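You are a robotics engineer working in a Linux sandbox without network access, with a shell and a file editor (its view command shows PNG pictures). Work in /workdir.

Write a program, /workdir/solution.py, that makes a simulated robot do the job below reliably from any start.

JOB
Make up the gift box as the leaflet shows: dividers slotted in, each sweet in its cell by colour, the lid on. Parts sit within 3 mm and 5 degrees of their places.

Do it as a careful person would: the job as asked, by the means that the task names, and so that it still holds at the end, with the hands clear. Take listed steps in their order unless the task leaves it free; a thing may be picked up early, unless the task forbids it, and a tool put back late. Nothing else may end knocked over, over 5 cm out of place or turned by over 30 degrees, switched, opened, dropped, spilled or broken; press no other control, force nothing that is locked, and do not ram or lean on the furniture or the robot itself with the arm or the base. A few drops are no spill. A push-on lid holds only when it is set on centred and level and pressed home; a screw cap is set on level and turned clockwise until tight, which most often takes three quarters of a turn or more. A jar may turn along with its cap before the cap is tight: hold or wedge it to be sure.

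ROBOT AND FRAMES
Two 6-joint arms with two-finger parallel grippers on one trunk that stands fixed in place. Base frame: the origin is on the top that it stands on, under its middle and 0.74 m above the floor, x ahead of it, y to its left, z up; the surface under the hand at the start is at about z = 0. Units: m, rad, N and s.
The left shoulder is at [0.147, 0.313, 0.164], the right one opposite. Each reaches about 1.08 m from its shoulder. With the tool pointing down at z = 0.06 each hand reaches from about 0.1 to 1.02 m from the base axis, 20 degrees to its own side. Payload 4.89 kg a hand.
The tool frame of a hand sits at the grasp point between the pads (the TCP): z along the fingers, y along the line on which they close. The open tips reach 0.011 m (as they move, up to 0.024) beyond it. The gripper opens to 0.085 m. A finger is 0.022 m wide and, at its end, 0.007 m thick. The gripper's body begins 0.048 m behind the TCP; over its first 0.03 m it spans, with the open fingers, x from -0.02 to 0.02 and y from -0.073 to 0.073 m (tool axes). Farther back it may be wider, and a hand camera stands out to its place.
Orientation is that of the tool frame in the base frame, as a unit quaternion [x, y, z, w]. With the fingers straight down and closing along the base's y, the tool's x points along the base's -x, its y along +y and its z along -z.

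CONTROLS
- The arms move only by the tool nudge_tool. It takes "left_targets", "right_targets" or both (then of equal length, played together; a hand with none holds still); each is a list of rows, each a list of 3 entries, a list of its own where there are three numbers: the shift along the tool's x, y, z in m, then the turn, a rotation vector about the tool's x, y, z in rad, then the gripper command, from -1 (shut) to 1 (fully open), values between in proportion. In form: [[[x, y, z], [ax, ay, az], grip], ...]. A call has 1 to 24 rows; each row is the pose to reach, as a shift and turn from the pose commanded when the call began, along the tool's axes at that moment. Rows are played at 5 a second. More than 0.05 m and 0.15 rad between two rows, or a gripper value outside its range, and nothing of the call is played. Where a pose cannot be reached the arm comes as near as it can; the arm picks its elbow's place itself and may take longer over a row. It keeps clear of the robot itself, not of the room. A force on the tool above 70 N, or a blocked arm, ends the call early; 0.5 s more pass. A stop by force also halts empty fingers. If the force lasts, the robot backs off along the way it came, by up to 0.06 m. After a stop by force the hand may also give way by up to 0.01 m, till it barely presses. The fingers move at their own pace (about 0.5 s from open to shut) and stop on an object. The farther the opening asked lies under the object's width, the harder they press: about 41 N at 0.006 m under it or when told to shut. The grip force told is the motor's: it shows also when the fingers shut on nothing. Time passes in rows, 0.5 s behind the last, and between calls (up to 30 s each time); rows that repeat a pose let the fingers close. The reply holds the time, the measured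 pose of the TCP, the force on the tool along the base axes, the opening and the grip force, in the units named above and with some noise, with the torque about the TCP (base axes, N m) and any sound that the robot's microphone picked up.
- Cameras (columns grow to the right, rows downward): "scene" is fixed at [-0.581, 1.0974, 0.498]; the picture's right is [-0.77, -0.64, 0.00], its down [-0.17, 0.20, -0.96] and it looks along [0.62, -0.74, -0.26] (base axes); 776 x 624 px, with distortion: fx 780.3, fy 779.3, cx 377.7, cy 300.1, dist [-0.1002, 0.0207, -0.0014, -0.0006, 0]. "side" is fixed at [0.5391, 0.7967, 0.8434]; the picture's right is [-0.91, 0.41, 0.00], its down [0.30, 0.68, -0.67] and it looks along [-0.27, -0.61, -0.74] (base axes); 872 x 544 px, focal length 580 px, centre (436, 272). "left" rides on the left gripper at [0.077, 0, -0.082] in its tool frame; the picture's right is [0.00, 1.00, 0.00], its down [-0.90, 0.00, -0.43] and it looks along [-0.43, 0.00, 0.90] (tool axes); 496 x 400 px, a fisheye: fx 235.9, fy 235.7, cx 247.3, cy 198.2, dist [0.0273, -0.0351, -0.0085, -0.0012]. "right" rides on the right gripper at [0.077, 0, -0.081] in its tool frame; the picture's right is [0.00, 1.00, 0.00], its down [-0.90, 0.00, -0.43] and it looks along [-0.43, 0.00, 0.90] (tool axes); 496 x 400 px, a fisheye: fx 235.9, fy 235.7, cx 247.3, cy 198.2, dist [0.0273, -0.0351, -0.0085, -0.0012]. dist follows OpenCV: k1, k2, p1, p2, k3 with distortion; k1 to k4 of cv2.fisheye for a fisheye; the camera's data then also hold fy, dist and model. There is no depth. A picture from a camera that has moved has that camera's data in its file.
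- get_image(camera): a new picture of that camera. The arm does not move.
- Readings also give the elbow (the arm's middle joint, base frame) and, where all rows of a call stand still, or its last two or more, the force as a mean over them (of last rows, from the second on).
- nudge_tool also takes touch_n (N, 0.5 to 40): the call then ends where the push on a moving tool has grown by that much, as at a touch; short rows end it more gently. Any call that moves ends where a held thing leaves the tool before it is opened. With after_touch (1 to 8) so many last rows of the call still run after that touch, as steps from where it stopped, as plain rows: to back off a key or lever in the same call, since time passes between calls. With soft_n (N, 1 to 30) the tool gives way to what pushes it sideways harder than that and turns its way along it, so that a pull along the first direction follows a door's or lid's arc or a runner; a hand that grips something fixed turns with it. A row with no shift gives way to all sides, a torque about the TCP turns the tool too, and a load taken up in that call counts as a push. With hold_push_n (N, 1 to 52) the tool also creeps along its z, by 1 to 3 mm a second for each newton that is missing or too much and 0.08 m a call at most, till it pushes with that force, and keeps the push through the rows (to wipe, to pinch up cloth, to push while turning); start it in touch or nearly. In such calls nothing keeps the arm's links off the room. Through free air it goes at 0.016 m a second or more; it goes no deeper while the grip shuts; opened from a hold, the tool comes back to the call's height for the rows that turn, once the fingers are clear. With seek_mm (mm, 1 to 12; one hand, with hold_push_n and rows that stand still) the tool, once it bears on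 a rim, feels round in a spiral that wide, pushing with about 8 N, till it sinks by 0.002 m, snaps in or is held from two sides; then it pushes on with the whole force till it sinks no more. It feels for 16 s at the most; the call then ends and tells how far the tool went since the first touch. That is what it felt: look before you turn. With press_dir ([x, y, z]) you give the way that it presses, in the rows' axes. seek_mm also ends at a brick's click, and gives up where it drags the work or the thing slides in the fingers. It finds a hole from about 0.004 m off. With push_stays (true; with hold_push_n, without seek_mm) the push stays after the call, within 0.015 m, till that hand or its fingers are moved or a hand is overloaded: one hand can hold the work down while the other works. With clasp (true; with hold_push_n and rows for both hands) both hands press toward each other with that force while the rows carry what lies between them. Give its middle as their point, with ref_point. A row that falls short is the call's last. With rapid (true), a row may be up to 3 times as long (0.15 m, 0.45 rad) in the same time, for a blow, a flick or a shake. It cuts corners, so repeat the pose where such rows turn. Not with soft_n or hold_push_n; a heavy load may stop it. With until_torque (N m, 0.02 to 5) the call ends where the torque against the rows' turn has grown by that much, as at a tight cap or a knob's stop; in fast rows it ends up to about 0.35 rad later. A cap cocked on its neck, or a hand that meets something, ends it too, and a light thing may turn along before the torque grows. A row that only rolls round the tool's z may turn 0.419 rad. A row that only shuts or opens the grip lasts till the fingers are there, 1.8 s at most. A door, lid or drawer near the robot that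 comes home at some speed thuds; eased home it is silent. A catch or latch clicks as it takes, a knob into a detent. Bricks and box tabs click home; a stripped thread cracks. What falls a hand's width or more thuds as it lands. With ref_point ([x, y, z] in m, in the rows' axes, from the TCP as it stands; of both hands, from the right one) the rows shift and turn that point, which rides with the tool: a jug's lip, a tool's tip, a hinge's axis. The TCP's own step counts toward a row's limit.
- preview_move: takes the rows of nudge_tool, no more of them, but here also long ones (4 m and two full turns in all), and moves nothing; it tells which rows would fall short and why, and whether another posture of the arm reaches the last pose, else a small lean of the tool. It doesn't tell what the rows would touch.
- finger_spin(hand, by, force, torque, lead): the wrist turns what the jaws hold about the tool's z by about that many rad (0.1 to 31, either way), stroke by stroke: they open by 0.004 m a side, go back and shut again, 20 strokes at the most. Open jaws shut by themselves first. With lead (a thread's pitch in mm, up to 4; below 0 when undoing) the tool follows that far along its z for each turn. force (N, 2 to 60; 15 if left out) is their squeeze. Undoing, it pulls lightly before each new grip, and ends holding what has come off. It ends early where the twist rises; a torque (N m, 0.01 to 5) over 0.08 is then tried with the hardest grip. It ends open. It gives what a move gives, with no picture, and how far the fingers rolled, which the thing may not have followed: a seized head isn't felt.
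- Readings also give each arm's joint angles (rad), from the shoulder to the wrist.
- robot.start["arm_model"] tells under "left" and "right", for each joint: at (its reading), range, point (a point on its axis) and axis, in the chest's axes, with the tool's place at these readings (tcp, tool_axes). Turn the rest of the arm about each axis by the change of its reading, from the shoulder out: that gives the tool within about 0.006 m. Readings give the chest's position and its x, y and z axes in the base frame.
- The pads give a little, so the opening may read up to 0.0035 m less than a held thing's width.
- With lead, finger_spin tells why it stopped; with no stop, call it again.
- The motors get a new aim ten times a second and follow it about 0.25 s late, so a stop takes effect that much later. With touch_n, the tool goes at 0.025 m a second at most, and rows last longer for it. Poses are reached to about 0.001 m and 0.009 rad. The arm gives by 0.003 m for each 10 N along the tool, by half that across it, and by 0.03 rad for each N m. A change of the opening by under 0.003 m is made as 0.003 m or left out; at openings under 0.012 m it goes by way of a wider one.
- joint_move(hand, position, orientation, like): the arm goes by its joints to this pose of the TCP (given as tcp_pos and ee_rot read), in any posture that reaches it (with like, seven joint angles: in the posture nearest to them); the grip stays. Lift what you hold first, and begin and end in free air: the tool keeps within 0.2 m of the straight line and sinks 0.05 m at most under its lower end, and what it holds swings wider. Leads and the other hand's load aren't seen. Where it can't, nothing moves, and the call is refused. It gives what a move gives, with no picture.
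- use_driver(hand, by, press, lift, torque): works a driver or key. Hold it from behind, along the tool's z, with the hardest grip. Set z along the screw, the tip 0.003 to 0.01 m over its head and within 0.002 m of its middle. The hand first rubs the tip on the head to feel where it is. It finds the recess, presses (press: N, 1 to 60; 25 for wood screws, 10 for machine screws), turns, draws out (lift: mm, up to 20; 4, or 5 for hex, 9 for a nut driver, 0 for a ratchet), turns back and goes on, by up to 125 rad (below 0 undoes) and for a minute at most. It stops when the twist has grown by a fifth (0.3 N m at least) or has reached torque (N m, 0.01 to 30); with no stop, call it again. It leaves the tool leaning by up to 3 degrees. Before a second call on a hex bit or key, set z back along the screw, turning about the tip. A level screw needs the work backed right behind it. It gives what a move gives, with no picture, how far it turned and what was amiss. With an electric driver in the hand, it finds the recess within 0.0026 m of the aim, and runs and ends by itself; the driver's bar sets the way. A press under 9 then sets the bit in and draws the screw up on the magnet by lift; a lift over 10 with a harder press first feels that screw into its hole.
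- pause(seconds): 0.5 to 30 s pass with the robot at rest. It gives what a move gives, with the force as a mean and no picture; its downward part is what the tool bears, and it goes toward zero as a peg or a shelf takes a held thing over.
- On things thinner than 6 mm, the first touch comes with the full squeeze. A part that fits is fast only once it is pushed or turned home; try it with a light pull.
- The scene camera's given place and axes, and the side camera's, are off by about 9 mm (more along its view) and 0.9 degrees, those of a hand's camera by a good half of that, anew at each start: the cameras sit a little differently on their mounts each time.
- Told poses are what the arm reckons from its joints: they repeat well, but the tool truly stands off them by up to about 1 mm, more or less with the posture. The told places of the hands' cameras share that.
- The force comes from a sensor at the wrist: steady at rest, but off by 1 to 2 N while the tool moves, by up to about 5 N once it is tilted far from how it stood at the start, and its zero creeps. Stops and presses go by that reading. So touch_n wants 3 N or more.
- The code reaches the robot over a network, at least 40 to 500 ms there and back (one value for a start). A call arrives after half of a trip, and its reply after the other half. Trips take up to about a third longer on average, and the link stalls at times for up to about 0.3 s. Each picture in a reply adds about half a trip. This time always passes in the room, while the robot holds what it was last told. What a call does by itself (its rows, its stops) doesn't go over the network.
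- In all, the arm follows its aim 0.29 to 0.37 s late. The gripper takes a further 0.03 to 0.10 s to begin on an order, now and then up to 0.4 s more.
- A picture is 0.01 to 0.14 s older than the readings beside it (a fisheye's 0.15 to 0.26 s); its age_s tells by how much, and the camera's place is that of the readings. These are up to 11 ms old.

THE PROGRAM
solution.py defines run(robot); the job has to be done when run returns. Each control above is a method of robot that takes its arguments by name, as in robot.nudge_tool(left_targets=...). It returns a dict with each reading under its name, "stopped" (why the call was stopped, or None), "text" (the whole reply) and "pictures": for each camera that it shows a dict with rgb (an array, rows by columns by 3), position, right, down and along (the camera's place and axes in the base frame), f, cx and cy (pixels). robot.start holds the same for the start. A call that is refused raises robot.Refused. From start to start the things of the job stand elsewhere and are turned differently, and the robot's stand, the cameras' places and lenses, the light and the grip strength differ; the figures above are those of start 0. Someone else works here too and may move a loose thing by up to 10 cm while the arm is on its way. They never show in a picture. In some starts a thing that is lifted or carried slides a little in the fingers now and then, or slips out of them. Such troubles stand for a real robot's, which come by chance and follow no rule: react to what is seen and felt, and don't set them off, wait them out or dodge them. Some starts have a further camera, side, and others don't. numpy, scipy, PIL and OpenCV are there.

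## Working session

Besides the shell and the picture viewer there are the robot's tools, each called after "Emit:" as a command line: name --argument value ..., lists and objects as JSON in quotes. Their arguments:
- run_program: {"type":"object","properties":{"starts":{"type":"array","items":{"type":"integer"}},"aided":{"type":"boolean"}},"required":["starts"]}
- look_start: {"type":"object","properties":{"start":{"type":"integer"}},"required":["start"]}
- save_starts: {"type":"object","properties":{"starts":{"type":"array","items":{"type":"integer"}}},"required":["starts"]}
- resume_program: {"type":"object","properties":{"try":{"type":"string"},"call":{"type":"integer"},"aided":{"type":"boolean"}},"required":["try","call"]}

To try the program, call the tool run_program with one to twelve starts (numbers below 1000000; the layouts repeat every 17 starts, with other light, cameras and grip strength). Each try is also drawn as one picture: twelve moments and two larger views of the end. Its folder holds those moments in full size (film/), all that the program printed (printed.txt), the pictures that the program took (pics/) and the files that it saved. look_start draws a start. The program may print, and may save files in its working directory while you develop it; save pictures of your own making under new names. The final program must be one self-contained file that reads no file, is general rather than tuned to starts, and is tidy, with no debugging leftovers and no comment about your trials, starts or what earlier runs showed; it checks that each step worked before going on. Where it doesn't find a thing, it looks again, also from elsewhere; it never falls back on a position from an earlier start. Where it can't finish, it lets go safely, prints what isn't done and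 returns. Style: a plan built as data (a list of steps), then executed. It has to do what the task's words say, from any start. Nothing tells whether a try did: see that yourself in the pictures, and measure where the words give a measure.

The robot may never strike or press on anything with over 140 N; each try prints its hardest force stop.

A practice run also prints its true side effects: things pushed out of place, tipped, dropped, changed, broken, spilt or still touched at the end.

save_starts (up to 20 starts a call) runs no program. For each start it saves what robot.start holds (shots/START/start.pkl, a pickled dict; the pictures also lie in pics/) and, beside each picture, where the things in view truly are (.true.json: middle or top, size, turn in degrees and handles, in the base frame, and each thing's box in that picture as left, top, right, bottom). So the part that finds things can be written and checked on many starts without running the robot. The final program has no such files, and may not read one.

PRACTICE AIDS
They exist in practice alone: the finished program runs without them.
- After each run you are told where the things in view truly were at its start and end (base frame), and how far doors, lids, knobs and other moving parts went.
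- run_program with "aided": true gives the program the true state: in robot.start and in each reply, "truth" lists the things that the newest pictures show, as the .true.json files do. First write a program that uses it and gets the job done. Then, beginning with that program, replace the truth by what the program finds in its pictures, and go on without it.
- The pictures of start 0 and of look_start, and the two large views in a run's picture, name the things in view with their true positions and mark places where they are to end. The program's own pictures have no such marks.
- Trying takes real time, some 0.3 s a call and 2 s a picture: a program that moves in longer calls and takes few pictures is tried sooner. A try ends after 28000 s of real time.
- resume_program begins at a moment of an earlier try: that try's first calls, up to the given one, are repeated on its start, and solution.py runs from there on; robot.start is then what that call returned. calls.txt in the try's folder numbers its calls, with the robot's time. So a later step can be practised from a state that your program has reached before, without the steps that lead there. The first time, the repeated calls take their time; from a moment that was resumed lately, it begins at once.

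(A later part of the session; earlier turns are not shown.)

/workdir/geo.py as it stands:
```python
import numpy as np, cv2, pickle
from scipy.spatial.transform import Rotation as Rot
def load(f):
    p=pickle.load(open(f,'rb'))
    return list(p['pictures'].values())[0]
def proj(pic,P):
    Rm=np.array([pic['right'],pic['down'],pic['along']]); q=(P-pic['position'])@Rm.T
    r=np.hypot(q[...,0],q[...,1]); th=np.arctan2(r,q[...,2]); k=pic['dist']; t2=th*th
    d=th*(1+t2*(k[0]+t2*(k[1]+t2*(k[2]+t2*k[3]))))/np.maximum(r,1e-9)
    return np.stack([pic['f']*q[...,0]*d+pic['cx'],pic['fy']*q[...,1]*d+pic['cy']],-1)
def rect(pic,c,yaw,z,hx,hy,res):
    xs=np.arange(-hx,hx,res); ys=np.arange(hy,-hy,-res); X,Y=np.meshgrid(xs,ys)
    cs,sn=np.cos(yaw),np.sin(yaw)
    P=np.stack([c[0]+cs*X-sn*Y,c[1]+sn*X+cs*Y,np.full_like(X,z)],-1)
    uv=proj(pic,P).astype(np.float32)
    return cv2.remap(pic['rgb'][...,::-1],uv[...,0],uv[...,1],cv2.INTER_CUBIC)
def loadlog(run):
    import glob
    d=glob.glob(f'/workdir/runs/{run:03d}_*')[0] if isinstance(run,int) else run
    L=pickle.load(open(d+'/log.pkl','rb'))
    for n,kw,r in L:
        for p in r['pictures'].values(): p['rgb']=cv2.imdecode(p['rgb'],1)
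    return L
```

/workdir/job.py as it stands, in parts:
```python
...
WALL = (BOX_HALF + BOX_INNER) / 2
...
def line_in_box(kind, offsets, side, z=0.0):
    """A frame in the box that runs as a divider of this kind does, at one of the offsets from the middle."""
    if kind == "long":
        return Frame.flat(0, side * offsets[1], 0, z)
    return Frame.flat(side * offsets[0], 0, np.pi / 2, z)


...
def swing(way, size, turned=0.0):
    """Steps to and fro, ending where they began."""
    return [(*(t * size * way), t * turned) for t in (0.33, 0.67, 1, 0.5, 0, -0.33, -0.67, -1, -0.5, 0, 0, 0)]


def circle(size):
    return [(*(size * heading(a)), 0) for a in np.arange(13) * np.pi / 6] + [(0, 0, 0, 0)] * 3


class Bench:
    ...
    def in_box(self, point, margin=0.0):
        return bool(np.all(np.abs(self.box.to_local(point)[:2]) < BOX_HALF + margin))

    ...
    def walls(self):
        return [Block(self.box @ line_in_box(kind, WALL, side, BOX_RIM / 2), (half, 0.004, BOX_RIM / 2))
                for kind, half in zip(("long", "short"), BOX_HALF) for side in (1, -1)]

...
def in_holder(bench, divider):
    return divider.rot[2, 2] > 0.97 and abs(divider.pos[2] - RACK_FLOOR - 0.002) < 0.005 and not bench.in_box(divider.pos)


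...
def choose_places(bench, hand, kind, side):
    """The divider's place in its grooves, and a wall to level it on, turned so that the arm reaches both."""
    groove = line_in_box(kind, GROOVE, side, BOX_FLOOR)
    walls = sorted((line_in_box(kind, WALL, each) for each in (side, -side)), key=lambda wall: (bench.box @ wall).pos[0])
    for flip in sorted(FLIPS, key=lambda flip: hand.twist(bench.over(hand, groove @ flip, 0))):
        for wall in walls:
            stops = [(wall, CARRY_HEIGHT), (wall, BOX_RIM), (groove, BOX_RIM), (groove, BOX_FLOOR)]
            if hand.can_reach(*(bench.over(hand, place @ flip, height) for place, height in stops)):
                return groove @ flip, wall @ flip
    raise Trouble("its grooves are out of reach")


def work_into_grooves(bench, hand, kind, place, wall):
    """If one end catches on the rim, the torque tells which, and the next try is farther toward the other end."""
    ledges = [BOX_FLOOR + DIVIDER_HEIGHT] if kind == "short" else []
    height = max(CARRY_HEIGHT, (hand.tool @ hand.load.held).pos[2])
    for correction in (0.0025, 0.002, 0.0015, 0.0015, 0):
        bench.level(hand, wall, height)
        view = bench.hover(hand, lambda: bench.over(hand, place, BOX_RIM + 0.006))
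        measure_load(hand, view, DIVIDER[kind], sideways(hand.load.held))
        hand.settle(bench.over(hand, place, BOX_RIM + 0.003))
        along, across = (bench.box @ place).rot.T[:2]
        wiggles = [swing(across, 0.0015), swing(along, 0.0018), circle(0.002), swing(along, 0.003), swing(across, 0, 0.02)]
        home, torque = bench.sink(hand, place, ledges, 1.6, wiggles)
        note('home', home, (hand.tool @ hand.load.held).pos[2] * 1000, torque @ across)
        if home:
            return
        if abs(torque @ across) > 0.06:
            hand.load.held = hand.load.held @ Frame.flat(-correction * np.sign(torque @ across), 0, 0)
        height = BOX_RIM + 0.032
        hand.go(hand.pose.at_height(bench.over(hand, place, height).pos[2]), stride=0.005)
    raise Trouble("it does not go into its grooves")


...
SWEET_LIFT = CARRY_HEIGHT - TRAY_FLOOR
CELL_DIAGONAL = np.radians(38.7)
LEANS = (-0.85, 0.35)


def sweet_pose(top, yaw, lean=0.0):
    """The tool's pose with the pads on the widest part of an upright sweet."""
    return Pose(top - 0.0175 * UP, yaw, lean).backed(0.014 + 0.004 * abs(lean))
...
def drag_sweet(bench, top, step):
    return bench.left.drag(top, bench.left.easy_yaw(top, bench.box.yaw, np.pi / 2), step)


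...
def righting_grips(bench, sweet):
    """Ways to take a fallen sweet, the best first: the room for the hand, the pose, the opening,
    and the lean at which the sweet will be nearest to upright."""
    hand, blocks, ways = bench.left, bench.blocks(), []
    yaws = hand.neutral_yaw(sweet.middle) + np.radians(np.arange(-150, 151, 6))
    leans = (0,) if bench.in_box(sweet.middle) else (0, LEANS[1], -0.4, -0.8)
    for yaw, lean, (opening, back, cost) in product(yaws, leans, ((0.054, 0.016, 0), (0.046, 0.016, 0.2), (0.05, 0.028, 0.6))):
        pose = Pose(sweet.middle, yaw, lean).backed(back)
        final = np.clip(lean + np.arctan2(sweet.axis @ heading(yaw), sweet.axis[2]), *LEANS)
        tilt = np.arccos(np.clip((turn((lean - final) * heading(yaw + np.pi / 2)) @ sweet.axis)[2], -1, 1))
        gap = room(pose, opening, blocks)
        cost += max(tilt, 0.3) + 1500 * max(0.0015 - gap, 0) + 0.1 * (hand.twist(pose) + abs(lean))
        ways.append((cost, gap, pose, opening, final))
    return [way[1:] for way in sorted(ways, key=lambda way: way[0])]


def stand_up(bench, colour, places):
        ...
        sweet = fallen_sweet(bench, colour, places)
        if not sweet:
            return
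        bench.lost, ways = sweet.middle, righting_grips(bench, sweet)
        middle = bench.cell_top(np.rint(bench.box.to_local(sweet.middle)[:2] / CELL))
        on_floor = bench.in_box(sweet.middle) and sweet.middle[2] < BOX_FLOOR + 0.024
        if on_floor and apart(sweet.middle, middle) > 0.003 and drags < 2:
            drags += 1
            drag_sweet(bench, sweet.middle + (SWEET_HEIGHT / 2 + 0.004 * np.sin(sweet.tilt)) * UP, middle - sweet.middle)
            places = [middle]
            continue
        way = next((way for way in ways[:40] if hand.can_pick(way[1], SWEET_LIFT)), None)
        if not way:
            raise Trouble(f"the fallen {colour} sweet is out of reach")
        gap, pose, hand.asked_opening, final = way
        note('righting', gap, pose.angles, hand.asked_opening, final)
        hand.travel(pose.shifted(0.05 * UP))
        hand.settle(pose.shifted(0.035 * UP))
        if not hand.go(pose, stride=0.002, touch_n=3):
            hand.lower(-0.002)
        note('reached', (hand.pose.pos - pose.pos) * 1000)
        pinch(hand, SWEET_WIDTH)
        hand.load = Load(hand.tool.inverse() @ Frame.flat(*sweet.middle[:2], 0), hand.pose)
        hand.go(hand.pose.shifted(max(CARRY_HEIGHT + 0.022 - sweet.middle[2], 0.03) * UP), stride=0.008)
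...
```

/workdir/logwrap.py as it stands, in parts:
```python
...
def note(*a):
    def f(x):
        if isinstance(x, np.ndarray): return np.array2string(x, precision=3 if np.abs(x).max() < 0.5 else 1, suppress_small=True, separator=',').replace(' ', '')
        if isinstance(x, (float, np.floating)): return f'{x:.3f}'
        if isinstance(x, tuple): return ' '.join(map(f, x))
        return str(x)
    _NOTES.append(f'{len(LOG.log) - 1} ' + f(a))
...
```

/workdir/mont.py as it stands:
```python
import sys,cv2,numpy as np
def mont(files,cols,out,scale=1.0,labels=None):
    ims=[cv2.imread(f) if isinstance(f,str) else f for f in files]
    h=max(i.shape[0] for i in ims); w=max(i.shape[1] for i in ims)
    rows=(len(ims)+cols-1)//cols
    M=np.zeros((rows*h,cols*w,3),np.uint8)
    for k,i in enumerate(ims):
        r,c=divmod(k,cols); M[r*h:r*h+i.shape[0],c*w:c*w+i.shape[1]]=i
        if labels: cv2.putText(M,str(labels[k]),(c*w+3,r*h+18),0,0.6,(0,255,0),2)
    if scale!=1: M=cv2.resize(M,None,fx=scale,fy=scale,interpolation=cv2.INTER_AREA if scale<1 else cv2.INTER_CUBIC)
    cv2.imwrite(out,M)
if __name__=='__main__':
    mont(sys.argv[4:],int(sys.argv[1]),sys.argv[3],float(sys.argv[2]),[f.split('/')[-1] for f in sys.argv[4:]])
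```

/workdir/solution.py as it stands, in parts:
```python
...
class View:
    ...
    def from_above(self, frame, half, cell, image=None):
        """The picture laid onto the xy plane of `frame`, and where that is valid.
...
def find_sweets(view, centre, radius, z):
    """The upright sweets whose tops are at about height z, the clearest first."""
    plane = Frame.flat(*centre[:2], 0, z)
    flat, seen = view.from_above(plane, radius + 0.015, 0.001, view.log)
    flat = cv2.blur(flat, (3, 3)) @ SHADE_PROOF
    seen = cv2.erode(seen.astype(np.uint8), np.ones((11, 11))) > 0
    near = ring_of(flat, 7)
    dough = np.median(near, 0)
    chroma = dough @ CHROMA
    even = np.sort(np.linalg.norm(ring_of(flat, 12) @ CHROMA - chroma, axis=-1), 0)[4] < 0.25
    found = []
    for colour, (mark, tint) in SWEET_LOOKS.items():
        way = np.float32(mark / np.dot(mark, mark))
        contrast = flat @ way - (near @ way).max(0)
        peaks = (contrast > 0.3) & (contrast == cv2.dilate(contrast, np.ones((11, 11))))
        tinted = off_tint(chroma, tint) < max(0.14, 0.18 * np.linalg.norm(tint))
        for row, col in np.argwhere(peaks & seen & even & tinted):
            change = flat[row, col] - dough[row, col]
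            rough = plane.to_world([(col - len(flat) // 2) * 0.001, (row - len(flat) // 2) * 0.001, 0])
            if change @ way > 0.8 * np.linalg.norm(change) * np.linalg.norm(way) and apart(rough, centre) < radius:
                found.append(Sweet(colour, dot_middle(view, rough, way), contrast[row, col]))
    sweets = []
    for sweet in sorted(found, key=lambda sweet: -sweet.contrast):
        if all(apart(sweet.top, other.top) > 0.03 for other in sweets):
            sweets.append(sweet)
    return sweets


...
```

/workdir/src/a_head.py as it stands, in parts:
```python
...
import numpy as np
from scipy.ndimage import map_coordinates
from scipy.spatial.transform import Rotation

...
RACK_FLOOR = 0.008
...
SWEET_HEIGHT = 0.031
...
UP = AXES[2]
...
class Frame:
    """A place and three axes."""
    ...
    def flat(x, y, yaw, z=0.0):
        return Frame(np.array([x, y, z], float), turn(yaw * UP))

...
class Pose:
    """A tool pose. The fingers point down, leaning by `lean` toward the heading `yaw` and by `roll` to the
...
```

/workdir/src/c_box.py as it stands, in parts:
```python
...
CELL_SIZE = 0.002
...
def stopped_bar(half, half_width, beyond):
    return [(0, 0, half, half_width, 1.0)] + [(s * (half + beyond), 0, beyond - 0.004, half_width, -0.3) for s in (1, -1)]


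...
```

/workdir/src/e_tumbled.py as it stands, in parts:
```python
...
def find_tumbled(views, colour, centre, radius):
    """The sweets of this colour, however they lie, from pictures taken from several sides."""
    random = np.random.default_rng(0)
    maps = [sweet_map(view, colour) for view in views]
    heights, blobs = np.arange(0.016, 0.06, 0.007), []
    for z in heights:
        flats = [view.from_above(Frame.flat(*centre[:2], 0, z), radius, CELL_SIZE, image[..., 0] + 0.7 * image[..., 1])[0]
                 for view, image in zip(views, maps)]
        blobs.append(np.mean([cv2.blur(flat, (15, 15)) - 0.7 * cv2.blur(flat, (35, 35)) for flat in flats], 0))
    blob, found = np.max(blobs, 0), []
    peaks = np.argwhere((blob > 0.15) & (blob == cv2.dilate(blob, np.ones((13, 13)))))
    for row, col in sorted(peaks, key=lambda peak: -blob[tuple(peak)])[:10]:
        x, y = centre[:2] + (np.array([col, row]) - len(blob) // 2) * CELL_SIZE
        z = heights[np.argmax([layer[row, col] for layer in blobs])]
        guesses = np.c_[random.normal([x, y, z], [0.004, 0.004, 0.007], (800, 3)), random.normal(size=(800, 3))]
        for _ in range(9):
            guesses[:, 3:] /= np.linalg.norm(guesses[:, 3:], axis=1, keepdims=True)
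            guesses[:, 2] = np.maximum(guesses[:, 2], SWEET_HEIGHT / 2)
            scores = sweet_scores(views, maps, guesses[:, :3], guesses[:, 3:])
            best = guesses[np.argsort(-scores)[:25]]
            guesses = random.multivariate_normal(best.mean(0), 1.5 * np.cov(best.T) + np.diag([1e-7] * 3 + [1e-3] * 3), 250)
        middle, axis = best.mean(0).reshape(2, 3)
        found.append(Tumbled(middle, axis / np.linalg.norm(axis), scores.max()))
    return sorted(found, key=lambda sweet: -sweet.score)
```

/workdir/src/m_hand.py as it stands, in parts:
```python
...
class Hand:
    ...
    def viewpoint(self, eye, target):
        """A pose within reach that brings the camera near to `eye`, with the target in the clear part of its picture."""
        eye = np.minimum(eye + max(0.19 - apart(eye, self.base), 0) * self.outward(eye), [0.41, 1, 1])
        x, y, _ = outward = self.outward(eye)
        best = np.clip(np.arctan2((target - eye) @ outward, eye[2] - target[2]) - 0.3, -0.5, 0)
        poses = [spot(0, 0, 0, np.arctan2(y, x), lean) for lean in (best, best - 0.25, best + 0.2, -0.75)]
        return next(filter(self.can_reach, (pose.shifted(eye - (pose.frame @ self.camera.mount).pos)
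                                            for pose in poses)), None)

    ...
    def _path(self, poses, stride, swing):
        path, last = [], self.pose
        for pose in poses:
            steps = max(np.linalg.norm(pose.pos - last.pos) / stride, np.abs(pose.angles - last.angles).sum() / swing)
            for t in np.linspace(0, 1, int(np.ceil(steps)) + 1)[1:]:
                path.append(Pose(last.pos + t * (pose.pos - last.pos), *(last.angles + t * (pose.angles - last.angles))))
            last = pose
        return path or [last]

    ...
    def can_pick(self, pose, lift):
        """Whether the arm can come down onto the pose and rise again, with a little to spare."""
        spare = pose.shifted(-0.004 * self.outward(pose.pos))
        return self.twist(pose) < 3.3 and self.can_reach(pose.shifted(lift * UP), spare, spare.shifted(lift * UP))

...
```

```bash
cd /workdir && python3 - <<'E'
def sub(path, a, b, n=1):
    s=open(path).read(); assert s.count(a)==n, (path, a, s.count(a)); open(path,'w').write(s.replace(a,b))
J='job.py'; H='src/m_hand.py'; T='src/e_tumbled.py'
sub('src/a_head.py',"from scipy.ndimage import map_coordinates\n","")
sub('src/c_box.py',"    return [(0, 0, half, half_width, 1.0)] + [(s * (half + beyond), 0, beyond - 0.004, half_width, -0.3) for s in (1, -1)]",
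'''    """For find_bars: a bar of this size that does not go on beyond its ends."""
    ends = [(side * (half + beyond), 0, beyond - 0.004, half_width, -0.3) for side in (1, -1)]
    return [(0, 0, half, half_width, 1.0)] + ends''')
sub(T,'''        flats = [view.from_above(Frame.flat(*centre[:2], 0, z), radius, CELL_SIZE, image[..., 0] + 0.7 * image[..., 1])[0]
''','''        plane = Frame.flat(*centre[:2], 0, z)
        flats = [view.from_above(plane, radius, CELL_SIZE, image[..., 0] + 0.7 * image[..., 1])[0]
''')
sub(T,'''            guesses = random.multivariate_normal(best.mean(0), 1.5 * np.cov(best.T) + np.diag([1e-7] * 3 + [1e-3] * 3), 250)
''','''            spread = 1.5 * np.cov(best.T) + np.diag([1e-7] * 3 + [1e-3] * 3)
            guesses = random.multivariate_normal(best.mean(0), spread, 250)
''')
sub(H,'''"""A pose within reach that brings the camera near to `eye`, with the target in the clear part of its picture."""''','''"""A pose within reach that brings the camera near to `eye`, with a clear view of the target."""''')
sub(H,'''                path.append(Pose(last.pos + t * (pose.pos - last.pos), *(last.angles + t * (pose.angles - last.angles))))''',
'''                path.append(Pose((1 - t) * last.pos + t * pose.pos, *((1 - t) * last.angles + t * pose.angles)))''')
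sub(J,'''    return divider.rot[2, 2] > 0.97 and abs(divider.pos[2] - RACK_FLOOR - 0.002) < 0.005 and not bench.in_box(divider.pos)''',
'''    upright = divider.rot[2, 2] > 0.97
    return upright and abs(divider.pos[2] - RACK_FLOOR - 0.002) < 0.005 and not bench.in_box(divider.pos)''')
sub(J,'''    walls = sorted((line_in_box(kind, WALL, each) for each in (side, -side)), key=lambda wall: (bench.box @ wall).pos[0])
''','''    walls = [line_in_box(kind, WALL, each) for each in (side, -side)]
    walls.sort(key=lambda wall: (bench.box @ wall).pos[0])
''')
sub(J,'''        wiggles = [swing(across, 0.0015), swing(along, 0.0018), circle(0.002), swing(along, 0.003), swing(across, 0, 0.02)]
''','''        wiggles = [swing(across, 0.0015), swing(along, 0.0018), circle(0.002), swing(along, 0.003),
                   swing(across, 0, 0.02)]
''')
sub(J,'''    for yaw, lean, (opening, back, cost) in product(yaws, leans, ((0.054, 0.016, 0), (0.046, 0.016, 0.2), (0.05, 0.028, 0.6))):
''','''    for yaw, lean, (opening, back, cost) in product(yaws, leans, RIGHTING_HOLDS):
''')
sub(J,'''LEANS = (-0.85, 0.35)
''','''LEANS = (-0.85, 0.35)

# Holds on a fallen sweet: the opening, how far the TCP stays behind its middle, and how much worse that is.
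RIGHTING_HOLDS = [(0.054, 0.016, 0), (0.046, 0.016, 0.2), (0.05, 0.028, 0.6)]
''')
sub(J,'''            drag_sweet(bench, sweet.middle + (SWEET_HEIGHT / 2 + 0.004 * np.sin(sweet.tilt)) * UP, middle - sweet.middle)
''','''            top = sweet.middle + (SWEET_HEIGHT / 2 + 0.004 * np.sin(sweet.tilt)) * UP
            drag_sweet(bench, top, middle - sweet.middle)
''')
sub(J,'''    """Ways to take a fallen sweet, the best first: the room for the hand, the pose, the opening,
    and the lean at which the sweet will be nearest to upright."""''','''    """Ways to take a fallen sweet, the best first: the pose, the opening, and the lean at which
    the sweet will be nearest to upright."""''')
sub(J,"ways.append((cost, gap, pose, opening, final))","ways.append((cost, pose, opening, final))")
sub(J,"if hand.can_pick(way[1], SWEET_LIFT)","if hand.can_pick(way[0], SWEET_LIFT)")
sub(J,"        gap, pose, hand.asked_opening, final = way\n        note('righting', gap, ","        pose, hand.asked_opening, final = way\n        note('righting', ")
E
python3 final.py && cp solution.py v/solution_027.py
```

```text
1988 lines
```

Emit:
run_program --starts '[2001,2002,2003,2004,2005,2006,2007,2008,2009,2010]'

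```text
start 2001: the program ran to its end; ended at 284 s after 179 calls; force stops 0; side effects: none; picture: runs/027_start2001/film.png
truly, at the start (base frame, m): wooden gift box middle [0.345, -0.125, 0.023], turned 175.0 degrees; long divider middle [0.215, -0.398, 0.02], turned -96.0 degrees; short divider middle [0.283, -0.406, 0.02], turned -96.0 degrees; long divider middle [0.249, -0.402, 0.02], turned -96.0 degrees; short divider middle [0.316, -0.409, 0.02], turned -96.0 degrees; pink mochi sweet middle [0.396, 0.228, 0.02], turned -80.0 degrees; green mochi sweet middle [0.31, 0.287, 0.02], turned -43.0 degrees; purple mochi sweet middle [0.264, 0.128, 0.02], turned -6.0 degrees; white mochi sweet middle [0.323, 0.214, 0.02], turned 31.0 degrees; yellow mochi sweet middle [0.237, 0.274, 0.02], turned 68.0 degrees; white mochi sweet middle [0.41, 0.155, 0.02], turned 105.0 degrees; purple mochi sweet middle [0.337, 0.142, 0.02], turned 142.0 degrees; green mochi sweet middle [0.251, 0.201, 0.02], turned 179.0 degrees; pink mochi sweet middle [0.383, 0.301, 0.02], turned -144.0 degrees; clear lid middle [0.512, -0.418, 0.016], turned -61.0 degrees; gift box leaflet middle [0.594, -0.005, 0.133], turned -94.0 degrees
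truly, at the end (base frame, m): wooden gift box middle [0.345, -0.125, 0.023], turned 175.0 degrees; long divider middle [0.215, -0.398, 0.02], turned -96.0 degrees; short divider middle [0.283, -0.406, 0.02], turned -96.0 degrees; long divider middle [0.249, -0.402, 0.02], turned -96.0 degrees; short divider middle [0.316, -0.409, 0.02], turned -96.0 degrees; pink mochi sweet middle [0.396, 0.228, 0.02], turned -80.0 degrees; green mochi sweet middle [0.31, 0.287, 0.02], turned -43.0 degrees; purple mochi sweet middle [0.264, 0.128, 0.02], turned -6.0 degrees; white mochi sweet middle [0.323, 0.214, 0.02], turned 31.0 degrees; yellow mochi sweet middle [0.237, 0.274, 0.02], turned 68.0 degrees; white mochi sweet middle [0.41, 0.155, 0.02], turned 105.0 degrees; purple mochi sweet middle [0.337, 0.142, 0.02], turned 142.0 degrees; green mochi sweet middle [0.251, 0.201, 0.02], turned 179.0 degrees; pink mochi sweet middle [0.383, 0.301, 0.02], turned -144.0 degrees; clear lid middle [0.512, -0.418, 0.016], turned -61.0 degrees; divider holder middle [0.266, -0.404, 0.009], turned -96.0 degrees
look at the box with the left hand: the pictures of the box do not agree
look at the box with the left hand: the pictures of the box do not agree
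look at the box with the left hand: the pictures of the box do not agree
look at the box with the left hand: the pictures of the box do not agree
look at the box with the left hand: the pictures of the box do not agree
look at the box with the left hand: the pictures of the box do not agree
look at the box with the left hand: the pictures of the box do not agree
look at the box with the left hand: the pictures of the box do not agree
look at the box with the left hand: the pictures of the box do not agree
look at the box with the left hand: the pictures of the box do not agree
Not done: look at the box with the left hand; look at the box with the right hand; slot in the first long divider; slot in the second long divider; slot in the first short divider; slot in the second short divider; put the pink sweet in row 1, cell 1; put the green sweet in row 1, cell 2; put the purple sweet in row 1, cell 3; put the white sweet in row 2, cell 1; put the yellow sweet in row 2, cell 2; put the white sweet in row 2, cell 3; put the purple sweet in row 3, cell 1; put the green sweet in row 3, cell 2; put the pink sweet in row 3, cell 3; check the pink sweet in row 1, cell 1; check the green sweet in row 1, cell 2; check the purple sweet in row 1, cell 3; check the white sweet in row 2, cell 1; check the yellow sweet in row 2, cell 2; check the white sweet in row 2, cell 3; check the purple sweet in row 3, cell 1; check the green sweet in row 3, cell 2; check the pink sweet in row 3, cell 3; put the lid on

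start 2002: the program ran to its end; ended at 1274 s after 782 calls; force stops 0; side effects: none; picture: runs/027_start2002/film.png
truly, at the start (base frame, m): wooden gift box middle [0.363, 0.009, 0.023], turned -91.0 degrees; long divider middle [0.153, -0.254, 0.02], turned -82.0 degrees; short divider middle [0.221, -0.245, 0.02], turned -82.0 degrees; long divider middle [0.187, -0.25, 0.02], turned -82.0 degrees; short divider middle [0.254, -0.24, 0.02], turned -82.0 degrees; pink mochi sweet middle [0.371, 0.257, 0.02], turned -90.0 degrees; green mochi sweet middle [0.298, 0.331, 0.02], turned -53.0 degrees; purple mochi sweet middle [0.223, 0.184, 0.02], turned -16.0 degrees; white mochi sweet middle [0.297, 0.257, 0.02], turned 21.0 degrees; yellow mochi sweet middle [0.224, 0.332, 0.02], turned 58.0 degrees; white mochi sweet middle [0.371, 0.183, 0.02], turned 95.0 degrees; purple mochi sweet middle [0.297, 0.183, 0.02], turned 132.0 degrees; green mochi sweet middle [0.223, 0.258, 0.02], turned 169.0 degrees; pink mochi sweet middle [0.372, 0.331, 0.02], turned -154.0 degrees; clear lid middle [0.45, -0.365, 0.016], turned -47.0 degrees; gift box leaflet middle [0.599, 0.082, 0.133], turned -89.0 degrees
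truly, at the end (base frame, m): wooden gift box middle [0.367, 0.01, 0.023], turned -92.0 degrees; long divider middle [0.336, 0.011, 0.018], turned -91.0 degrees; short divider middle [0.368, 0.044, 0.018], turned 178.0 degrees; long divider middle [0.398, 0.009, 0.018], turned -92.0 degrees; short divider middle [0.366, -0.026, 0.018], turned 178.0 degrees; pink mochi sweet middle [0.43, 0.077, 0.022], turned -47.0 degrees; green mochi sweet middle [0.304, 0.012, 0.022], turned -105.0 degrees; purple mochi sweet middle [0.306, 0.082, 0.022], turned 49.0 degrees; white mochi sweet middle [0.368, 0.08, 0.022], turned 54.0 degrees; yellow mochi sweet middle [0.367, 0.01, 0.022], turned 26.0 degrees; white mochi sweet middle [0.365, -0.061, 0.022], turned 72.0 degrees; purple mochi sweet middle [0.426, -0.062, 0.022], turned 113.0 degrees; green mochi sweet middle [0.429, 0.009, 0.022], turned 155.0 degrees; pink mochi sweet middle [0.303, -0.059, 0.022], turned 156.0 degrees; clear lid middle [0.367, 0.009, 0.056], turned 89.0 degrees; sweets tray middle [0.297, 0.257, 0.006], turned -90.0 degrees
put the white sweet in row 2, cell 3: the white sweet is not where it was seen
The gift box is made up.

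start 2003: the program ran to its end; ended at 1060 s after 752 calls; force stops 0; side effects: none; picture: runs/027_start2003/film.png
truly, at the start (base frame, m): wooden gift box middle [0.318, -0.104, 0.023], turned -67.0 degrees; long divider middle [0.243, -0.397, 0.02], turned -68.0 degrees; short divider middle [0.306, -0.372, 0.02], turned -68.0 degrees; long divider middle [0.274, -0.384, 0.02], turned -68.0 degrees; short divider middle [0.338, -0.359, 0.02], turned -68.0 degrees; pink mochi sweet middle [0.361, 0.238, 0.02], turned -72.0 degrees; green mochi sweet middle [0.268, 0.286, 0.02], turned -35.0 degrees; purple mochi sweet middle [0.243, 0.122, 0.02], turned 2.0 degrees; white mochi sweet middle [0.291, 0.215, 0.02], turned 39.0 degrees; yellow mochi sweet middle [0.198, 0.263, 0.02], turned 76.0 degrees; white mochi sweet middle [0.384, 0.167, 0.02], turned 113.0 degrees; purple mochi sweet middle [0.314, 0.145, 0.02], turned 150.0 degrees; green mochi sweet middle [0.221, 0.193, 0.02], turned -173.0 degrees; pink mochi sweet middle [0.339, 0.308, 0.02], turned -136.0 degrees; clear lid middle [0.55, -0.432, 0.016], turned -135.0 degrees; gift box leaflet middle [0.607, -0.021, 0.133], turned -88.0 degrees
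truly, at the end (base frame, m): wooden gift box middle [0.319, -0.103, 0.023], turned -67.0 degrees; long divider middle [0.348, -0.091, 0.018], turned 113.0 degrees; short divider middle [0.333, -0.135, 0.018], turned 23.0 degrees; long divider middle [0.291, -0.115, 0.018], turned 113.0 degrees; short divider middle [0.306, -0.071, 0.018], turned 23.0 degrees; pink mochi sweet middle [0.349, -0.014, 0.022], turned -79.0 degrees; green mochi sweet middle [0.262, -0.127, 0.022], turned -154.0 degrees; purple mochi sweet middle [0.235, -0.062, 0.022], turned -80.0 degrees; white mochi sweet middle [0.347, -0.168, 0.022], turned 39.0 degrees; yellow mochi sweet middle [0.319, -0.103, 0.022], turned 89.0 degrees; white mochi sweet middle [0.293, -0.038, 0.022], turned 116.0 degrees; purple mochi sweet middle [0.403, -0.143, 0.022], turned 160.0 degrees; green mochi sweet middle [0.377, -0.079, 0.022], turned -162.0 degrees; pink mochi sweet middle [0.289, -0.191, 0.022], turned 101.0 degrees; clear lid middle [0.319, -0.104, 0.056], turned -67.0 degrees; divider holder middle [0.29, -0.378, 0.009], turned -68.0 degrees
The gift box is made up.

start 2004: the program ran to its end; ended at 1254 s after 853 calls; force stops 0; side effects: none; picture: runs/027_start2004/film.png
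truly, at the start (base frame, m): wooden gift box middle [0.33, 0.005, 0.023], turned -98.0 degrees; long divider middle [0.197, -0.277, 0.02], turned -113.0 degrees; short divider middle [0.259, -0.304, 0.02], turned -113.0 degrees; long divider middle [0.228, -0.291, 0.02], turned -113.0 degrees; short divider middle [0.29, -0.318, 0.02], turned -113.0 degrees; pink mochi sweet middle [0.363, 0.329, 0.02], turned -88.0 degrees; green mochi sweet middle [0.286, 0.399, 0.02], turned -51.0 degrees; purple mochi sweet middle [0.218, 0.248, 0.02], turned -14.0 degrees; white mochi sweet middle [0.289, 0.325, 0.02], turned 23.0 degrees; yellow mochi sweet middle [0.212, 0.396, 0.02], turned 60.0 degrees; white mochi sweet middle [0.366, 0.255, 0.02], turned 97.0 degrees; purple mochi sweet middle [0.292, 0.252, 0.02], turned 134.0 degrees; green mochi sweet middle [0.215, 0.322, 0.02], turned 171.0 degrees; pink mochi sweet middle [0.36, 0.403, 0.02], turned -152.0 degrees; clear lid middle [0.471, -0.295, 0.016], turned -81.0 degrees; gift box leaflet middle [0.582, 0.084, 0.133], turned -92.0 degrees
truly, at the end (base frame, m): wooden gift box middle [0.33, 0.007, 0.023], turned -98.0 degrees; long divider middle [0.3, 0.012, 0.018], turned -98.0 degrees; short divider middle [0.336, 0.041, 0.018], turned 172.0 degrees; long divider middle [0.361, 0.003, 0.018], turned -98.0 degrees; short divider middle [0.326, -0.027, 0.018], turned 172.0 degrees; pink mochi sweet middle [0.259, -0.053, 0.022], turned -143.0 degrees; green mochi sweet middle [0.269, 0.015, 0.022], turned -118.0 degrees; purple mochi sweet middle [0.381, -0.072, 0.022], turned -36.0 degrees; white mochi sweet middle [0.341, 0.076, 0.022], turned 44.0 degrees; yellow mochi sweet middle [0.331, 0.007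, 0.022], turned 0.0 degrees; white mochi sweet middle [0.321, -0.062, 0.022], turned 57.0 degrees; purple mochi sweet middle [0.279, 0.085, 0.022], turned 173.0 degrees; green mochi sweet middle [0.393, -0.002, 0.022], turned 134.0 degrees; pink mochi sweet middle [0.402, 0.067, 0.022], turned -145.0 degrees; clear lid middle [0.331, 0.007, 0.056], turned 82.0 degrees; sweets tray middle [0.289, 0.325, 0.006], turned -88.0 degrees
put the yellow sweet in row 2, cell 2: the yellow sweet is not where it was seen
The gift box is made up.

start 2005: the program ran to its end; ended at 1379 s after 865 calls; force stops 0; side effects: none; picture: runs/027_start2005/film.png
truly, at the start (base frame, m): wooden gift box middle [0.289, -0.004, 0.023], turned -169.0 degrees; long divider middle [0.193, -0.279, 0.02], turned -73.0 degrees; short divider middle [0.258, -0.26, 0.02], turned -73.0 degrees; long divider middle [0.225, -0.269, 0.02], turned -73.0 degrees; short divider middle [0.291, -0.25, 0.02], turned -73.0 degrees; pink mochi sweet middle [0.416, 0.32, 0.02], turned -97.0 degrees; green mochi sweet middle [0.351, 0.402, 0.02], turned -60.0 degrees; purple mochi sweet middle [0.26, 0.263, 0.02], turned -23.0 degrees; white mochi sweet middle [0.342, 0.328, 0.02], turned 14.0 degrees; yellow mochi sweet middle [0.277, 0.41, 0.02], turned 51.0 degrees; white mochi sweet middle [0.407, 0.246, 0.02], turned 88.0 degrees; purple mochi sweet middle [0.334, 0.255, 0.02], turned 125.0 degrees; green mochi sweet middle [0.269, 0.337, 0.02], turned 162.0 degrees; pink mochi sweet middle [0.424, 0.393, 0.02], turned -161.0 degrees; clear lid middle [0.539, -0.372, 0.016], turned 109.0 degrees; gift box leaflet middle [0.614, 0.092, 0.133], turned -91.0 degrees
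truly, at the end (base frame, m): wooden gift box middle [0.288, -0.004, 0.023], turned -168.0 degrees; long divider middle [0.282, 0.026, 0.018], turned -168.0 degrees; short divider middle [0.254, -0.011, 0.018], turned 102.0 degrees; long divider middle [0.295, -0.034, 0.018], turned -168.0 degrees; short divider middle [0.323, 0.004, 0.018], turned 102.0 degrees; pink mochi sweet middle [0.207, 0.042, 0.022], turned 141.0 degrees; green mochi sweet middle [0.275, 0.057, 0.022], turned -122.0 degrees; purple mochi sweet middle [0.233, -0.08, 0.022], turned -132.0 degrees; white mochi sweet middle [0.356, 0.01, 0.022], turned -33.0 degrees; yellow mochi sweet middle [0.288, -0.004, 0.022], turned -5.0 degrees; white mochi sweet middle [0.219, -0.019, 0.022], turned -22.0 degrees; purple mochi sweet middle [0.344, 0.071, 0.022], turned 95.0 degrees; green mochi sweet middle [0.302, -0.064, 0.022], turned 126.0 degrees; pink mochi sweet middle [0.369, -0.05, 0.022], turned 143.0 degrees; clear lid middle [0.288, -0.004, 0.056], turned -168.0 degrees; sweets tray middle [0.342, 0.328, 0.006], turned -97.0 degrees
put the purple sweet in row 1, cell 3: it has slipped out of the left hand
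The gift box is made up.

start 2006: the program ran to its end; ended at 1064 s after 752 calls; force stops 0; side effects: none; picture: runs/027_start2006/film.png
truly, at the start (base frame, m): wooden gift box middle [0.345, 0.048, 0.023], turned 8.0 degrees; long divider middle [0.138, -0.176, 0.02], turned -95.0 degrees; short divider middle [0.206, -0.181, 0.02], turned -95.0 degrees; long divider middle [0.172, -0.178, 0.02], turned -95.0 degrees; short divider middle [0.24, -0.184, 0.02], turned -95.0 degrees; pink mochi sweet middle [0.45, 0.407, 0.02], turned -90.0 degrees; green mochi sweet middle [0.376, 0.48, 0.02], turned -53.0 degrees; purple mochi sweet middle [0.303, 0.332, 0.02], turned -16.0 degrees; white mochi sweet middle [0.376, 0.406, 0.02], turned 21.0 degrees; yellow mochi sweet middle [0.302, 0.48, 0.02], turned 58.0 degrees; white mochi sweet middle [0.451, 0.333, 0.02], turned 95.0 degrees; purple mochi sweet middle [0.377, 0.332, 0.02], turned 132.0 degrees; green mochi sweet middle [0.302, 0.406, 0.02], turned 169.0 degrees; pink mochi sweet middle [0.45, 0.481, 0.02], turned -154.0 degrees; clear lid middle [0.48, -0.245, 0.016], turned 9.0 degrees; gift box leaflet middle [0.625, 0.159, 0.133], turned -89.0 degrees
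truly, at the end (base frame, m): wooden gift box middle [0.371, 0.129, 0.023], turned 8.0 degrees; long divider middle [0.376, 0.099, 0.018], turned -172.0 degrees; short divider middle [0.406, 0.134, 0.018], turned -82.0 degrees; long divider middle [0.367, 0.16, 0.018], turned -172.0 degrees; short divider middle [0.336, 0.124, 0.018], turned -82.0 degrees; pink mochi sweet middle [0.293, 0.18, 0.022], turned -48.0 degrees; green mochi sweet middle [0.362, 0.19, 0.022], turned -25.0 degrees; purple mochi sweet middle [0.311, 0.058, 0.022], turned -70.0 degrees; white mochi sweet middle [0.44, 0.139, 0.022], turned -44.0 degrees; yellow mochi sweet middle [0.371, 0.13, 0.022], turned -31.0 degrees; white mochi sweet middle [0.301, 0.119, 0.022], turned 44.0 degrees; purple mochi sweet middle [0.432, 0.201, 0.022], turned -176.0 degrees; green mochi sweet middle [0.379, 0.068, 0.022], turned 69.0 degrees; pink mochi sweet middle [0.45, 0.077, 0.022], turned 135.0 degrees; clear lid middle [0.371, 0.129, 0.056], turned 8.0 degrees; sweets tray middle [0.376, 0.406, 0.006], turned -90.0 degrees
look at the box with the left hand: the pictures of the box do not agree
The gift box is made up.

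start 2007: the program ran to its end; ended at 1572 s after 964 calls; force stops 0; side effects: none; picture: runs/027_start2007/film.png
truly, at the start (base frame, m): wooden gift box middle [0.362, 0.014, 0.023], turned -4.0 degrees; long divider middle [0.156, -0.214, 0.02], turned -127.0 degrees; short divider middle [0.21, -0.254, 0.02], turned -127.0 degrees; long divider middle [0.183, -0.234, 0.02], turned -127.0 degrees; short divider middle [0.238, -0.275, 0.02], turned -127.0 degrees; pink mochi sweet middle [0.36, 0.325, 0.02], turned -89.0 degrees; green mochi sweet middle [0.285, 0.398, 0.02], turned -52.0 degrees; purple mochi sweet middle [0.212, 0.25, 0.02], turned -15.0 degrees; white mochi sweet middle [0.286, 0.324, 0.02], turned 22.0 degrees; yellow mochi sweet middle [0.211, 0.398, 0.02], turned 59.0 degrees; white mochi sweet middle [0.36, 0.251, 0.02], turned 96.0 degrees; purple mochi sweet middle [0.286, 0.25, 0.02], turned 133.0 degrees; green mochi sweet middle [0.212, 0.324, 0.02], turned 170.0 degrees; pink mochi sweet middle [0.359, 0.399, 0.02], turned -153.0 degrees; clear lid middle [0.462, -0.342, 0.016], turned 122.0 degrees; gift box leaflet middle [0.61, 0.184, 0.133], turned -87.0 degrees
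truly, at the end (base frame, m): wooden gift box middle [0.365, 0.013, 0.023], turned -2.0 degrees; long divider middle [0.363, -0.018, 0.018], turned 178.0 degrees; short divider middle [0.399, 0.012, 0.018], turned -92.0 degrees; long divider middle [0.366, 0.044, 0.018], turned 178.0 degrees; short divider middle [0.33, 0.015, 0.018], turned -92.0 degrees; pink mochi sweet middle [0.298, 0.078, 0.022], turned -48.0 degrees; green mochi sweet middle [0.367, 0.075, 0.022], turned -17.0 degrees; purple mochi sweet middle [0.292, -0.046, 0.022], turned -43.0 degrees; white mochi sweet middle [0.435, 0.011, 0.022], turned -35.0 degrees; yellow mochi sweet middle [0.365, 0.014, 0.022], turned -8.0 degrees; white mochi sweet middle [0.295, 0.016, 0.022], turned 49.0 degrees; purple mochi sweet middle [0.437, 0.072, 0.022], turned -169.0 degrees; green mochi sweet middle [0.363, -0.049, 0.022], turned 126.0 degrees; pink mochi sweet middle [0.432, -0.051, 0.022], turned 131.0 degrees; clear lid middle [0.364, 0.013, 0.056], turned 178.0 degrees; sweets tray middle [0.286, 0.324, 0.006], turned -89.0 degrees
put the green sweet in row 1, cell 2: it has slipped out of the left hand
  while recovering: it has slipped out of the left hand
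The gift box is made up.

start 2008: the program ran to its end; ended at 1289 s after 828 calls; force stops 0; side effects: none; picture: runs/027_start2008/film.png
truly, at the start (base frame, m): wooden gift box middle [0.325, 0.047, 0.023], turned -84.0 degrees; long divider middle [0.062, -0.184, 0.02], turned -77.0 degrees; short divider middle [0.128, -0.169, 0.02], turned -77.0 degrees; long divider middle [0.095, -0.177, 0.02], turned -77.0 degrees; short divider middle [0.161, -0.162, 0.02], turned -77.0 degrees; pink mochi sweet middle [0.392, 0.344, 0.02], turned -90.0 degrees; green mochi sweet middle [0.319, 0.418, 0.02], turned -53.0 degrees; purple mochi sweet middle [0.244, 0.271, 0.02], turned -16.0 degrees; white mochi sweet middle [0.318, 0.344, 0.02], turned 21.0 degrees; yellow mochi sweet middle [0.245, 0.419, 0.02], turned 58.0 degrees; white mochi sweet middle [0.392, 0.27, 0.02], turned 95.0 degrees; purple mochi sweet middle [0.318, 0.27, 0.02], turned 132.0 degrees; green mochi sweet middle [0.244, 0.345, 0.02], turned 169.0 degrees; pink mochi sweet middle [0.393, 0.418, 0.02], turned -154.0 degrees; clear lid middle [0.429, -0.294, 0.016], turned 115.0 degrees; gift box leaflet middle [0.572, 0.163, 0.133], turned -89.0 degrees
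truly, at the end (base frame, m): wooden gift box middle [0.325, 0.048, 0.023], turned -84.0 degrees; long divider middle [0.356, 0.052, 0.018], turned -83.0 degrees; short divider middle [0.321, 0.083, 0.018], turned -174.0 degrees; long divider middle [0.294, 0.045, 0.018], turned -84.0 degrees; short divider middle [0.329, 0.014, 0.018], turned -174.0 degrees; pink mochi sweet middle [0.379, 0.125, 0.022], turned -55.0 degrees; green mochi sweet middle [0.386, 0.056, 0.022], turned -116.0 degrees; purple mochi sweet middle [0.256, 0.111, 0.022], turned -31.0 degrees; white mochi sweet middle [0.334, -0.021, 0.022], turned -25.0 degrees; yellow mochi sweet middle [0.325, 0.048, 0.022], turned 4.0 degrees; white mochi sweet middle [0.318, 0.117, 0.022], turned 143.0 degrees; purple mochi sweet middle [0.395, -0.014, 0.022], turned 103.0 degrees; green mochi sweet middle [0.264, 0.041, 0.022], turned 34.0 degrees; pink mochi sweet middle [0.272, -0.03, 0.022], turned 48.0 degrees; clear lid middle [0.325, 0.048, 0.056], turned -83.0 degrees; sweets tray middle [0.318, 0.344, 0.006], turned -90.0 degrees
put the white sweet in row 2, cell 1: the white sweet is not where it was seen
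put the lid on: the lid is not where it was seen
The gift box is made up.

start 2009: the program ran to its end; ended at 1165 s after 866 calls; force stops 0; side effects: none; picture: runs/027_start2009/film.png
truly, at the start (base frame, m): wooden gift box middle [0.332, -0.114, 0.023], turned -83.0 degrees; long divider middle [0.218, -0.401, 0.02], turned -94.0 degrees; short divider middle [0.286, -0.406, 0.02], turned -94.0 degrees; long divider middle [0.252, -0.403, 0.02], turned -94.0 degrees; short divider middle [0.32, -0.408, 0.02], turned -94.0 degrees; pink mochi sweet middle [0.325, 0.18, 0.02], turned -111.0 degrees; green mochi sweet middle [0.282, 0.276, 0.02], turned -74.0 degrees; purple mochi sweet middle [0.16, 0.163, 0.02], turned -37.0 degrees; white mochi sweet middle [0.255, 0.206, 0.02], turned 0.0 degrees; yellow mochi sweet middle [0.212, 0.302, 0.02], turned 37.0 degrees; white mochi sweet middle [0.299, 0.111, 0.02], turned 74.0 degrees; purple mochi sweet middle [0.229, 0.137, 0.02], turned 111.0 degrees; green mochi sweet middle [0.186, 0.233, 0.02], turned 148.0 degrees; pink mochi sweet middle [0.351, 0.25, 0.02], turned -175.0 degrees; clear lid middle [0.491, -0.45, 0.016], turned 89.0 degrees; gift box leaflet middle [0.592, -0.059, 0.133], turned -85.0 degrees
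truly, at the end (base frame, m): wooden gift box middle [0.332, -0.115, 0.023], turned -83.0 degrees; long divider middle [0.363, -0.112, 0.018], turned -83.0 degrees; short divider middle [0.329, -0.081, 0.018], turned -174.0 degrees; long divider middle [0.302, -0.119, 0.018], turned -83.0 degrees; short divider middle [0.337, -0.15, 0.018], turned 7.0 degrees; pink mochi sweet middle [0.385, -0.038, 0.022], turned -122.0 degrees; green mochi sweet middle [0.393, -0.109, 0.022], turned -102.0 degrees; purple mochi sweet middle [0.264, -0.053, 0.022], turned -172.0 degrees; white mochi sweet middle [0.341, -0.184, 0.022], turned -13.0 degrees; yellow mochi sweet middle [0.333, -0.116, 0.022], turned 21.0 degrees; white mochi sweet middle [0.324, -0.046, 0.022], turned 14.0 degrees; purple mochi sweet middle [0.401, -0.177, 0.022], turned 115.0 degrees; green mochi sweet middle [0.271, -0.124, 0.022], turned 54.0 degrees; pink mochi sweet middle [0.279, -0.191, 0.022], turned 59.0 degrees; clear lid middle [0.332, -0.116, 0.056], turned -83.0 degrees; divider holder middle [0.268, -0.404, 0.009], turned -93.0 degrees
put the lid on: it has slipped out of the right hand
The gift box is made up.

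start 2010: the program ran to its end; ended at 1143 s after 815 calls; force stops 0; side effects: none; picture: runs/027_start2010/film.png
truly, at the start (base frame, m): wooden gift box middle [0.327, -0.093, 0.023], turned -86.0 degrees; long divider middle [0.193, -0.391, 0.02], turned -105.0 degrees; short divider middle [0.259, -0.409, 0.02], turned -105.0 degrees; long divider middle [0.226, -0.4, 0.02], turned -105.0 degrees; short divider middle [0.292, -0.418, 0.02], turned -105.0 degrees; pink mochi sweet middle [0.364, 0.168, 0.02], turned -104.0 degrees; green mochi sweet middle [0.311, 0.258, 0.02], turned -67.0 degrees; purple mochi sweet middle [0.203, 0.133, 0.02], turned -30.0 degrees; white mochi sweet middle [0.293, 0.187, 0.02], turned 7.0 degrees; yellow mochi sweet middle [0.239, 0.277, 0.02], turned 44.0 degrees; white mochi sweet middle [0.346, 0.097, 0.02], turned 81.0 degrees; purple mochi sweet middle [0.274, 0.115, 0.02], turned 118.0 degrees; green mochi sweet middle [0.221, 0.205, 0.02], turned 155.0 degrees; pink mochi sweet middle [0.383, 0.24, 0.02], turned -168.0 degrees; clear lid middle [0.564, -0.355, 0.016], turned -173.0 degrees; gift box leaflet middle [0.589, 0.03, 0.133], turned -90.0 degrees
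truly, at the end (base frame, m): wooden gift box middle [0.328, -0.092, 0.023], turned -86.0 degrees; long divider middle [0.359, -0.09, 0.018], turned -86.0 degrees; short divider middle [0.326, -0.057, 0.018], turned -176.0 degrees; long divider middle [0.297, -0.094, 0.018], turned -86.0 degrees; short divider middle [0.33, -0.128, 0.018], turned -176.0 degrees; pink mochi sweet middle [0.272, -0.166, 0.022], turned 126.0 degrees; green mochi sweet middle [0.39, -0.088, 0.022], turned -96.0 degrees; purple mochi sweet middle [0.262, -0.027, 0.022], turned -128.0 degrees; white mochi sweet middle [0.333, -0.161, 0.022], turned -6.0 degrees; yellow mochi sweet middle [0.329, -0.093, 0.022], turned 30.0 degrees; white mochi sweet middle [0.324, -0.022, 0.022], turned 75.0 degrees; purple mochi sweet middle [0.394, -0.158, 0.022], turned 117.0 degrees; green mochi sweet middle [0.266, -0.096, 0.022], turned 40.0 degrees; pink mochi sweet middle [0.385, -0.018, 0.022], turned 164.0 degrees; clear lid middle [0.327, -0.092, 0.056], turned -86.0 degrees; divider holder middle [0.243, -0.405, 0.009], turned -105.0 degrees
put the pink sweet in row 3, cell 3: the pink sweet is not where it was seen
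put the lid on: it has slipped out of the right hand
The gift box is made up.
```

```bash
cd /workdir; ls runs/027_start2001/pics | head -20; head -20 runs/027_start2001/calls.txt | cut -c1-200; sed -n 1,36p dev.py; cat ev.py | head -50
```

```text
000_left.json
000_left.png
000_right.json
000_right.png
000_scene.json
000_scene.png
000_side.json
000_side.png
009_left.json
009_left.png
011_left.json
011_left.png
014_left.json
014_left.png
016_left.json
016_left.png
019_left.json
019_left.png
029_left.json
029_left.png
1 1.6 s nudge_tool
2 5.1 s nudge_tool
3 6.5 s nudge_tool
4 9.6 s nudge_tool
5 9.7 s preview_move
6 14.7 s nudge_tool
7 14.8 s get_image
8 19.6 s nudge_tool
9 19.7 s get_image
10 23.6 s nudge_tool
11 23.7 s get_image
12 28.4 s nudge_tool
13 28.5 s get_image
14 32.7 s nudge_tool
15 32.8 s get_image
16 34.1 s pause
17 36.1 s nudge_tool
18 37.2 s nudge_tool
19 37.3 s preview_move
20 38.5 s pause
from lib import *
from geo import loadlog
from mont import mont
import pickle, json, glob
def toolof(r,side): return Frame(np.array(r[side+'_tcp_pos']),Rotation.from_quat(r[side+'_ee_rot']).as_matrix())
def views(run,cams=None):
    """{index: View}; cameras are built from the first picture of each side"""
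    L=loadlog(run); cams={} if cams is None else cams; out={}; last=None
    for i,(n,kw,r) in enumerate(L):
        if 'left_tcp_pos' in r: last=r
        for side,p in r['pictures'].items():
            if side not in ('left','right'): continue
            if side not in cams: cams[side]=Camera(p,toolof(last,side))
            v=View(p,cams[side],last[side+'_tcp_pos'],last[side+'_width']); v.side=side; v.truth=r.get('truth'); v.raw=p['rgb']; v.opening=last[side+'_width']
            if n=='get_image': out[i]=v
    return out,cams,L
def top(v,frame,hx,hy,cell,img=None):
    x,y=np.meshgrid(np.arange(-hx,hx,cell),np.arange(hy,-hy,-cell))
    uv=v.project(frame.to_world(np.stack([x,y,0*x],-1))).astype(np.float32)
    return cv2.remap(v.raw[...,::-1].copy() if img is None else img,uv[...,0],uv[...,1],cv2.INTER_CUBIC)
def draw(v,outline=None,frame=None,s=2,im=None,col=(0,255,0),gamma=0.8):
    if im is None: im=cv2.resize((255*(v.raw[...,::-1]/255.)**gamma).astype(np.uint8),None,fx=s,fy=s,interpolation=cv2.INTER_CUBIC)
    if outline is not None:
        for p in v.project(frame.to_world(outline.points if hasattr(outline,'points') else outline)):
            cv2.circle(im,(int((p[0]+.5)*s),int((p[1]+.5)*s)),1,col,-1)
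    return im
def shot(s,side):
    S=pickle.load(open(f'shots/{s}/start.pkl','rb')); p=S['pictures'][side]
    v=View(p,Camera(p,toolof(S,side)),S[side+'_tcp_pos'],S[side+'_width']); v.raw=p['rgb']
    T=[]
    for fn in glob.glob(f'shots/{s}/pics/*.true.json'):
        J=json.load(open(fn)); J=J if isinstance(J,list) else J.get('things',J)
        for t in J:
            if not any(u['name']==t['name'] and u['centre']==t['centre'] for u in T): T.append(t)
    v.truth=T
    return v
import sys, pickle, glob, numpy as np, collections
def wrap(a,p): return (a+p/2)%p-p/2
LEAF={(-1,1):'pink',(0,1):'green',(1,1):'purple',(-1,0):'white',(0,0):'yellow',(1,0):'white',(-1,-1):'purple',(0,-1):'green',(1,-1):'pink'}
def judge(things):
    """things: list of (name, middle, turn)"""
    box=[t for t in things if 'wooden gift box' in t[0]][0]
    a=np.radians(box[2]); R=np.array([[np.cos(a),-np.sin(a)],[np.sin(a),np.cos(a)]])
    out=collections.defaultdict(list); bad=[]; cells={}
    for n,m,t in things:
        l=(np.array(m[:2])-box[1][:2])@R*1000; z=m[2]*1000; d=t-box[2]
        if 'long div' in n: e=np.linalg.norm([l[0],abs(l[1])-31,z-18]); r=wrap(d,180); k='div'
        elif 'short div' in n: e=np.linalg.norm([abs(l[0])-35,l[1],z-18]); r=wrap(d-90,180); k='div'
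        elif 'mochi' in n:
            c=np.clip(np.rint(l/[70,62]),-1,1); e=np.linalg.norm([*(l-c*[70,62]),z-22]); r=0; k='sweet'
            cells[tuple(int(v) for v in c)]=n.split()[0]
        elif 'clear lid' in n: e=np.linalg.norm([*l,z-56]); r=wrap(d,180); k='lid'
        else: continue
        out[k].append(e)
        if e>3 or abs(r)>5: bad.append((n,l.round(1),z,r))
    if cells!=LEAF: bad.append(cells)
    return ' '.join(f'{k}[{len(v)}] {max(v):.1f}' for k,v in out.items())+(' OK' if not bad and [len(out[k]) for k in ('div','sweet','lid')]==[4,9,1] else f' BAD {bad}')
if __name__=='__main__':
  for d in sys.argv[1:]:
    log=pickle.load(open(d+'/log.pkl','rb'))
    best=None
    for i,(n,kw,r) in enumerate(log):
        if n=='get_image' and r.get('truth'): best=(i,r['truth'])
    th=[(t['name'],np.array(t['centre']),t['yaw']) for t in best[1] if 'centre' in t]
    try: print(d, best[0], len(log), judge(th))
    except Exception as e: print(d,'??',e, best[1][:1])
```

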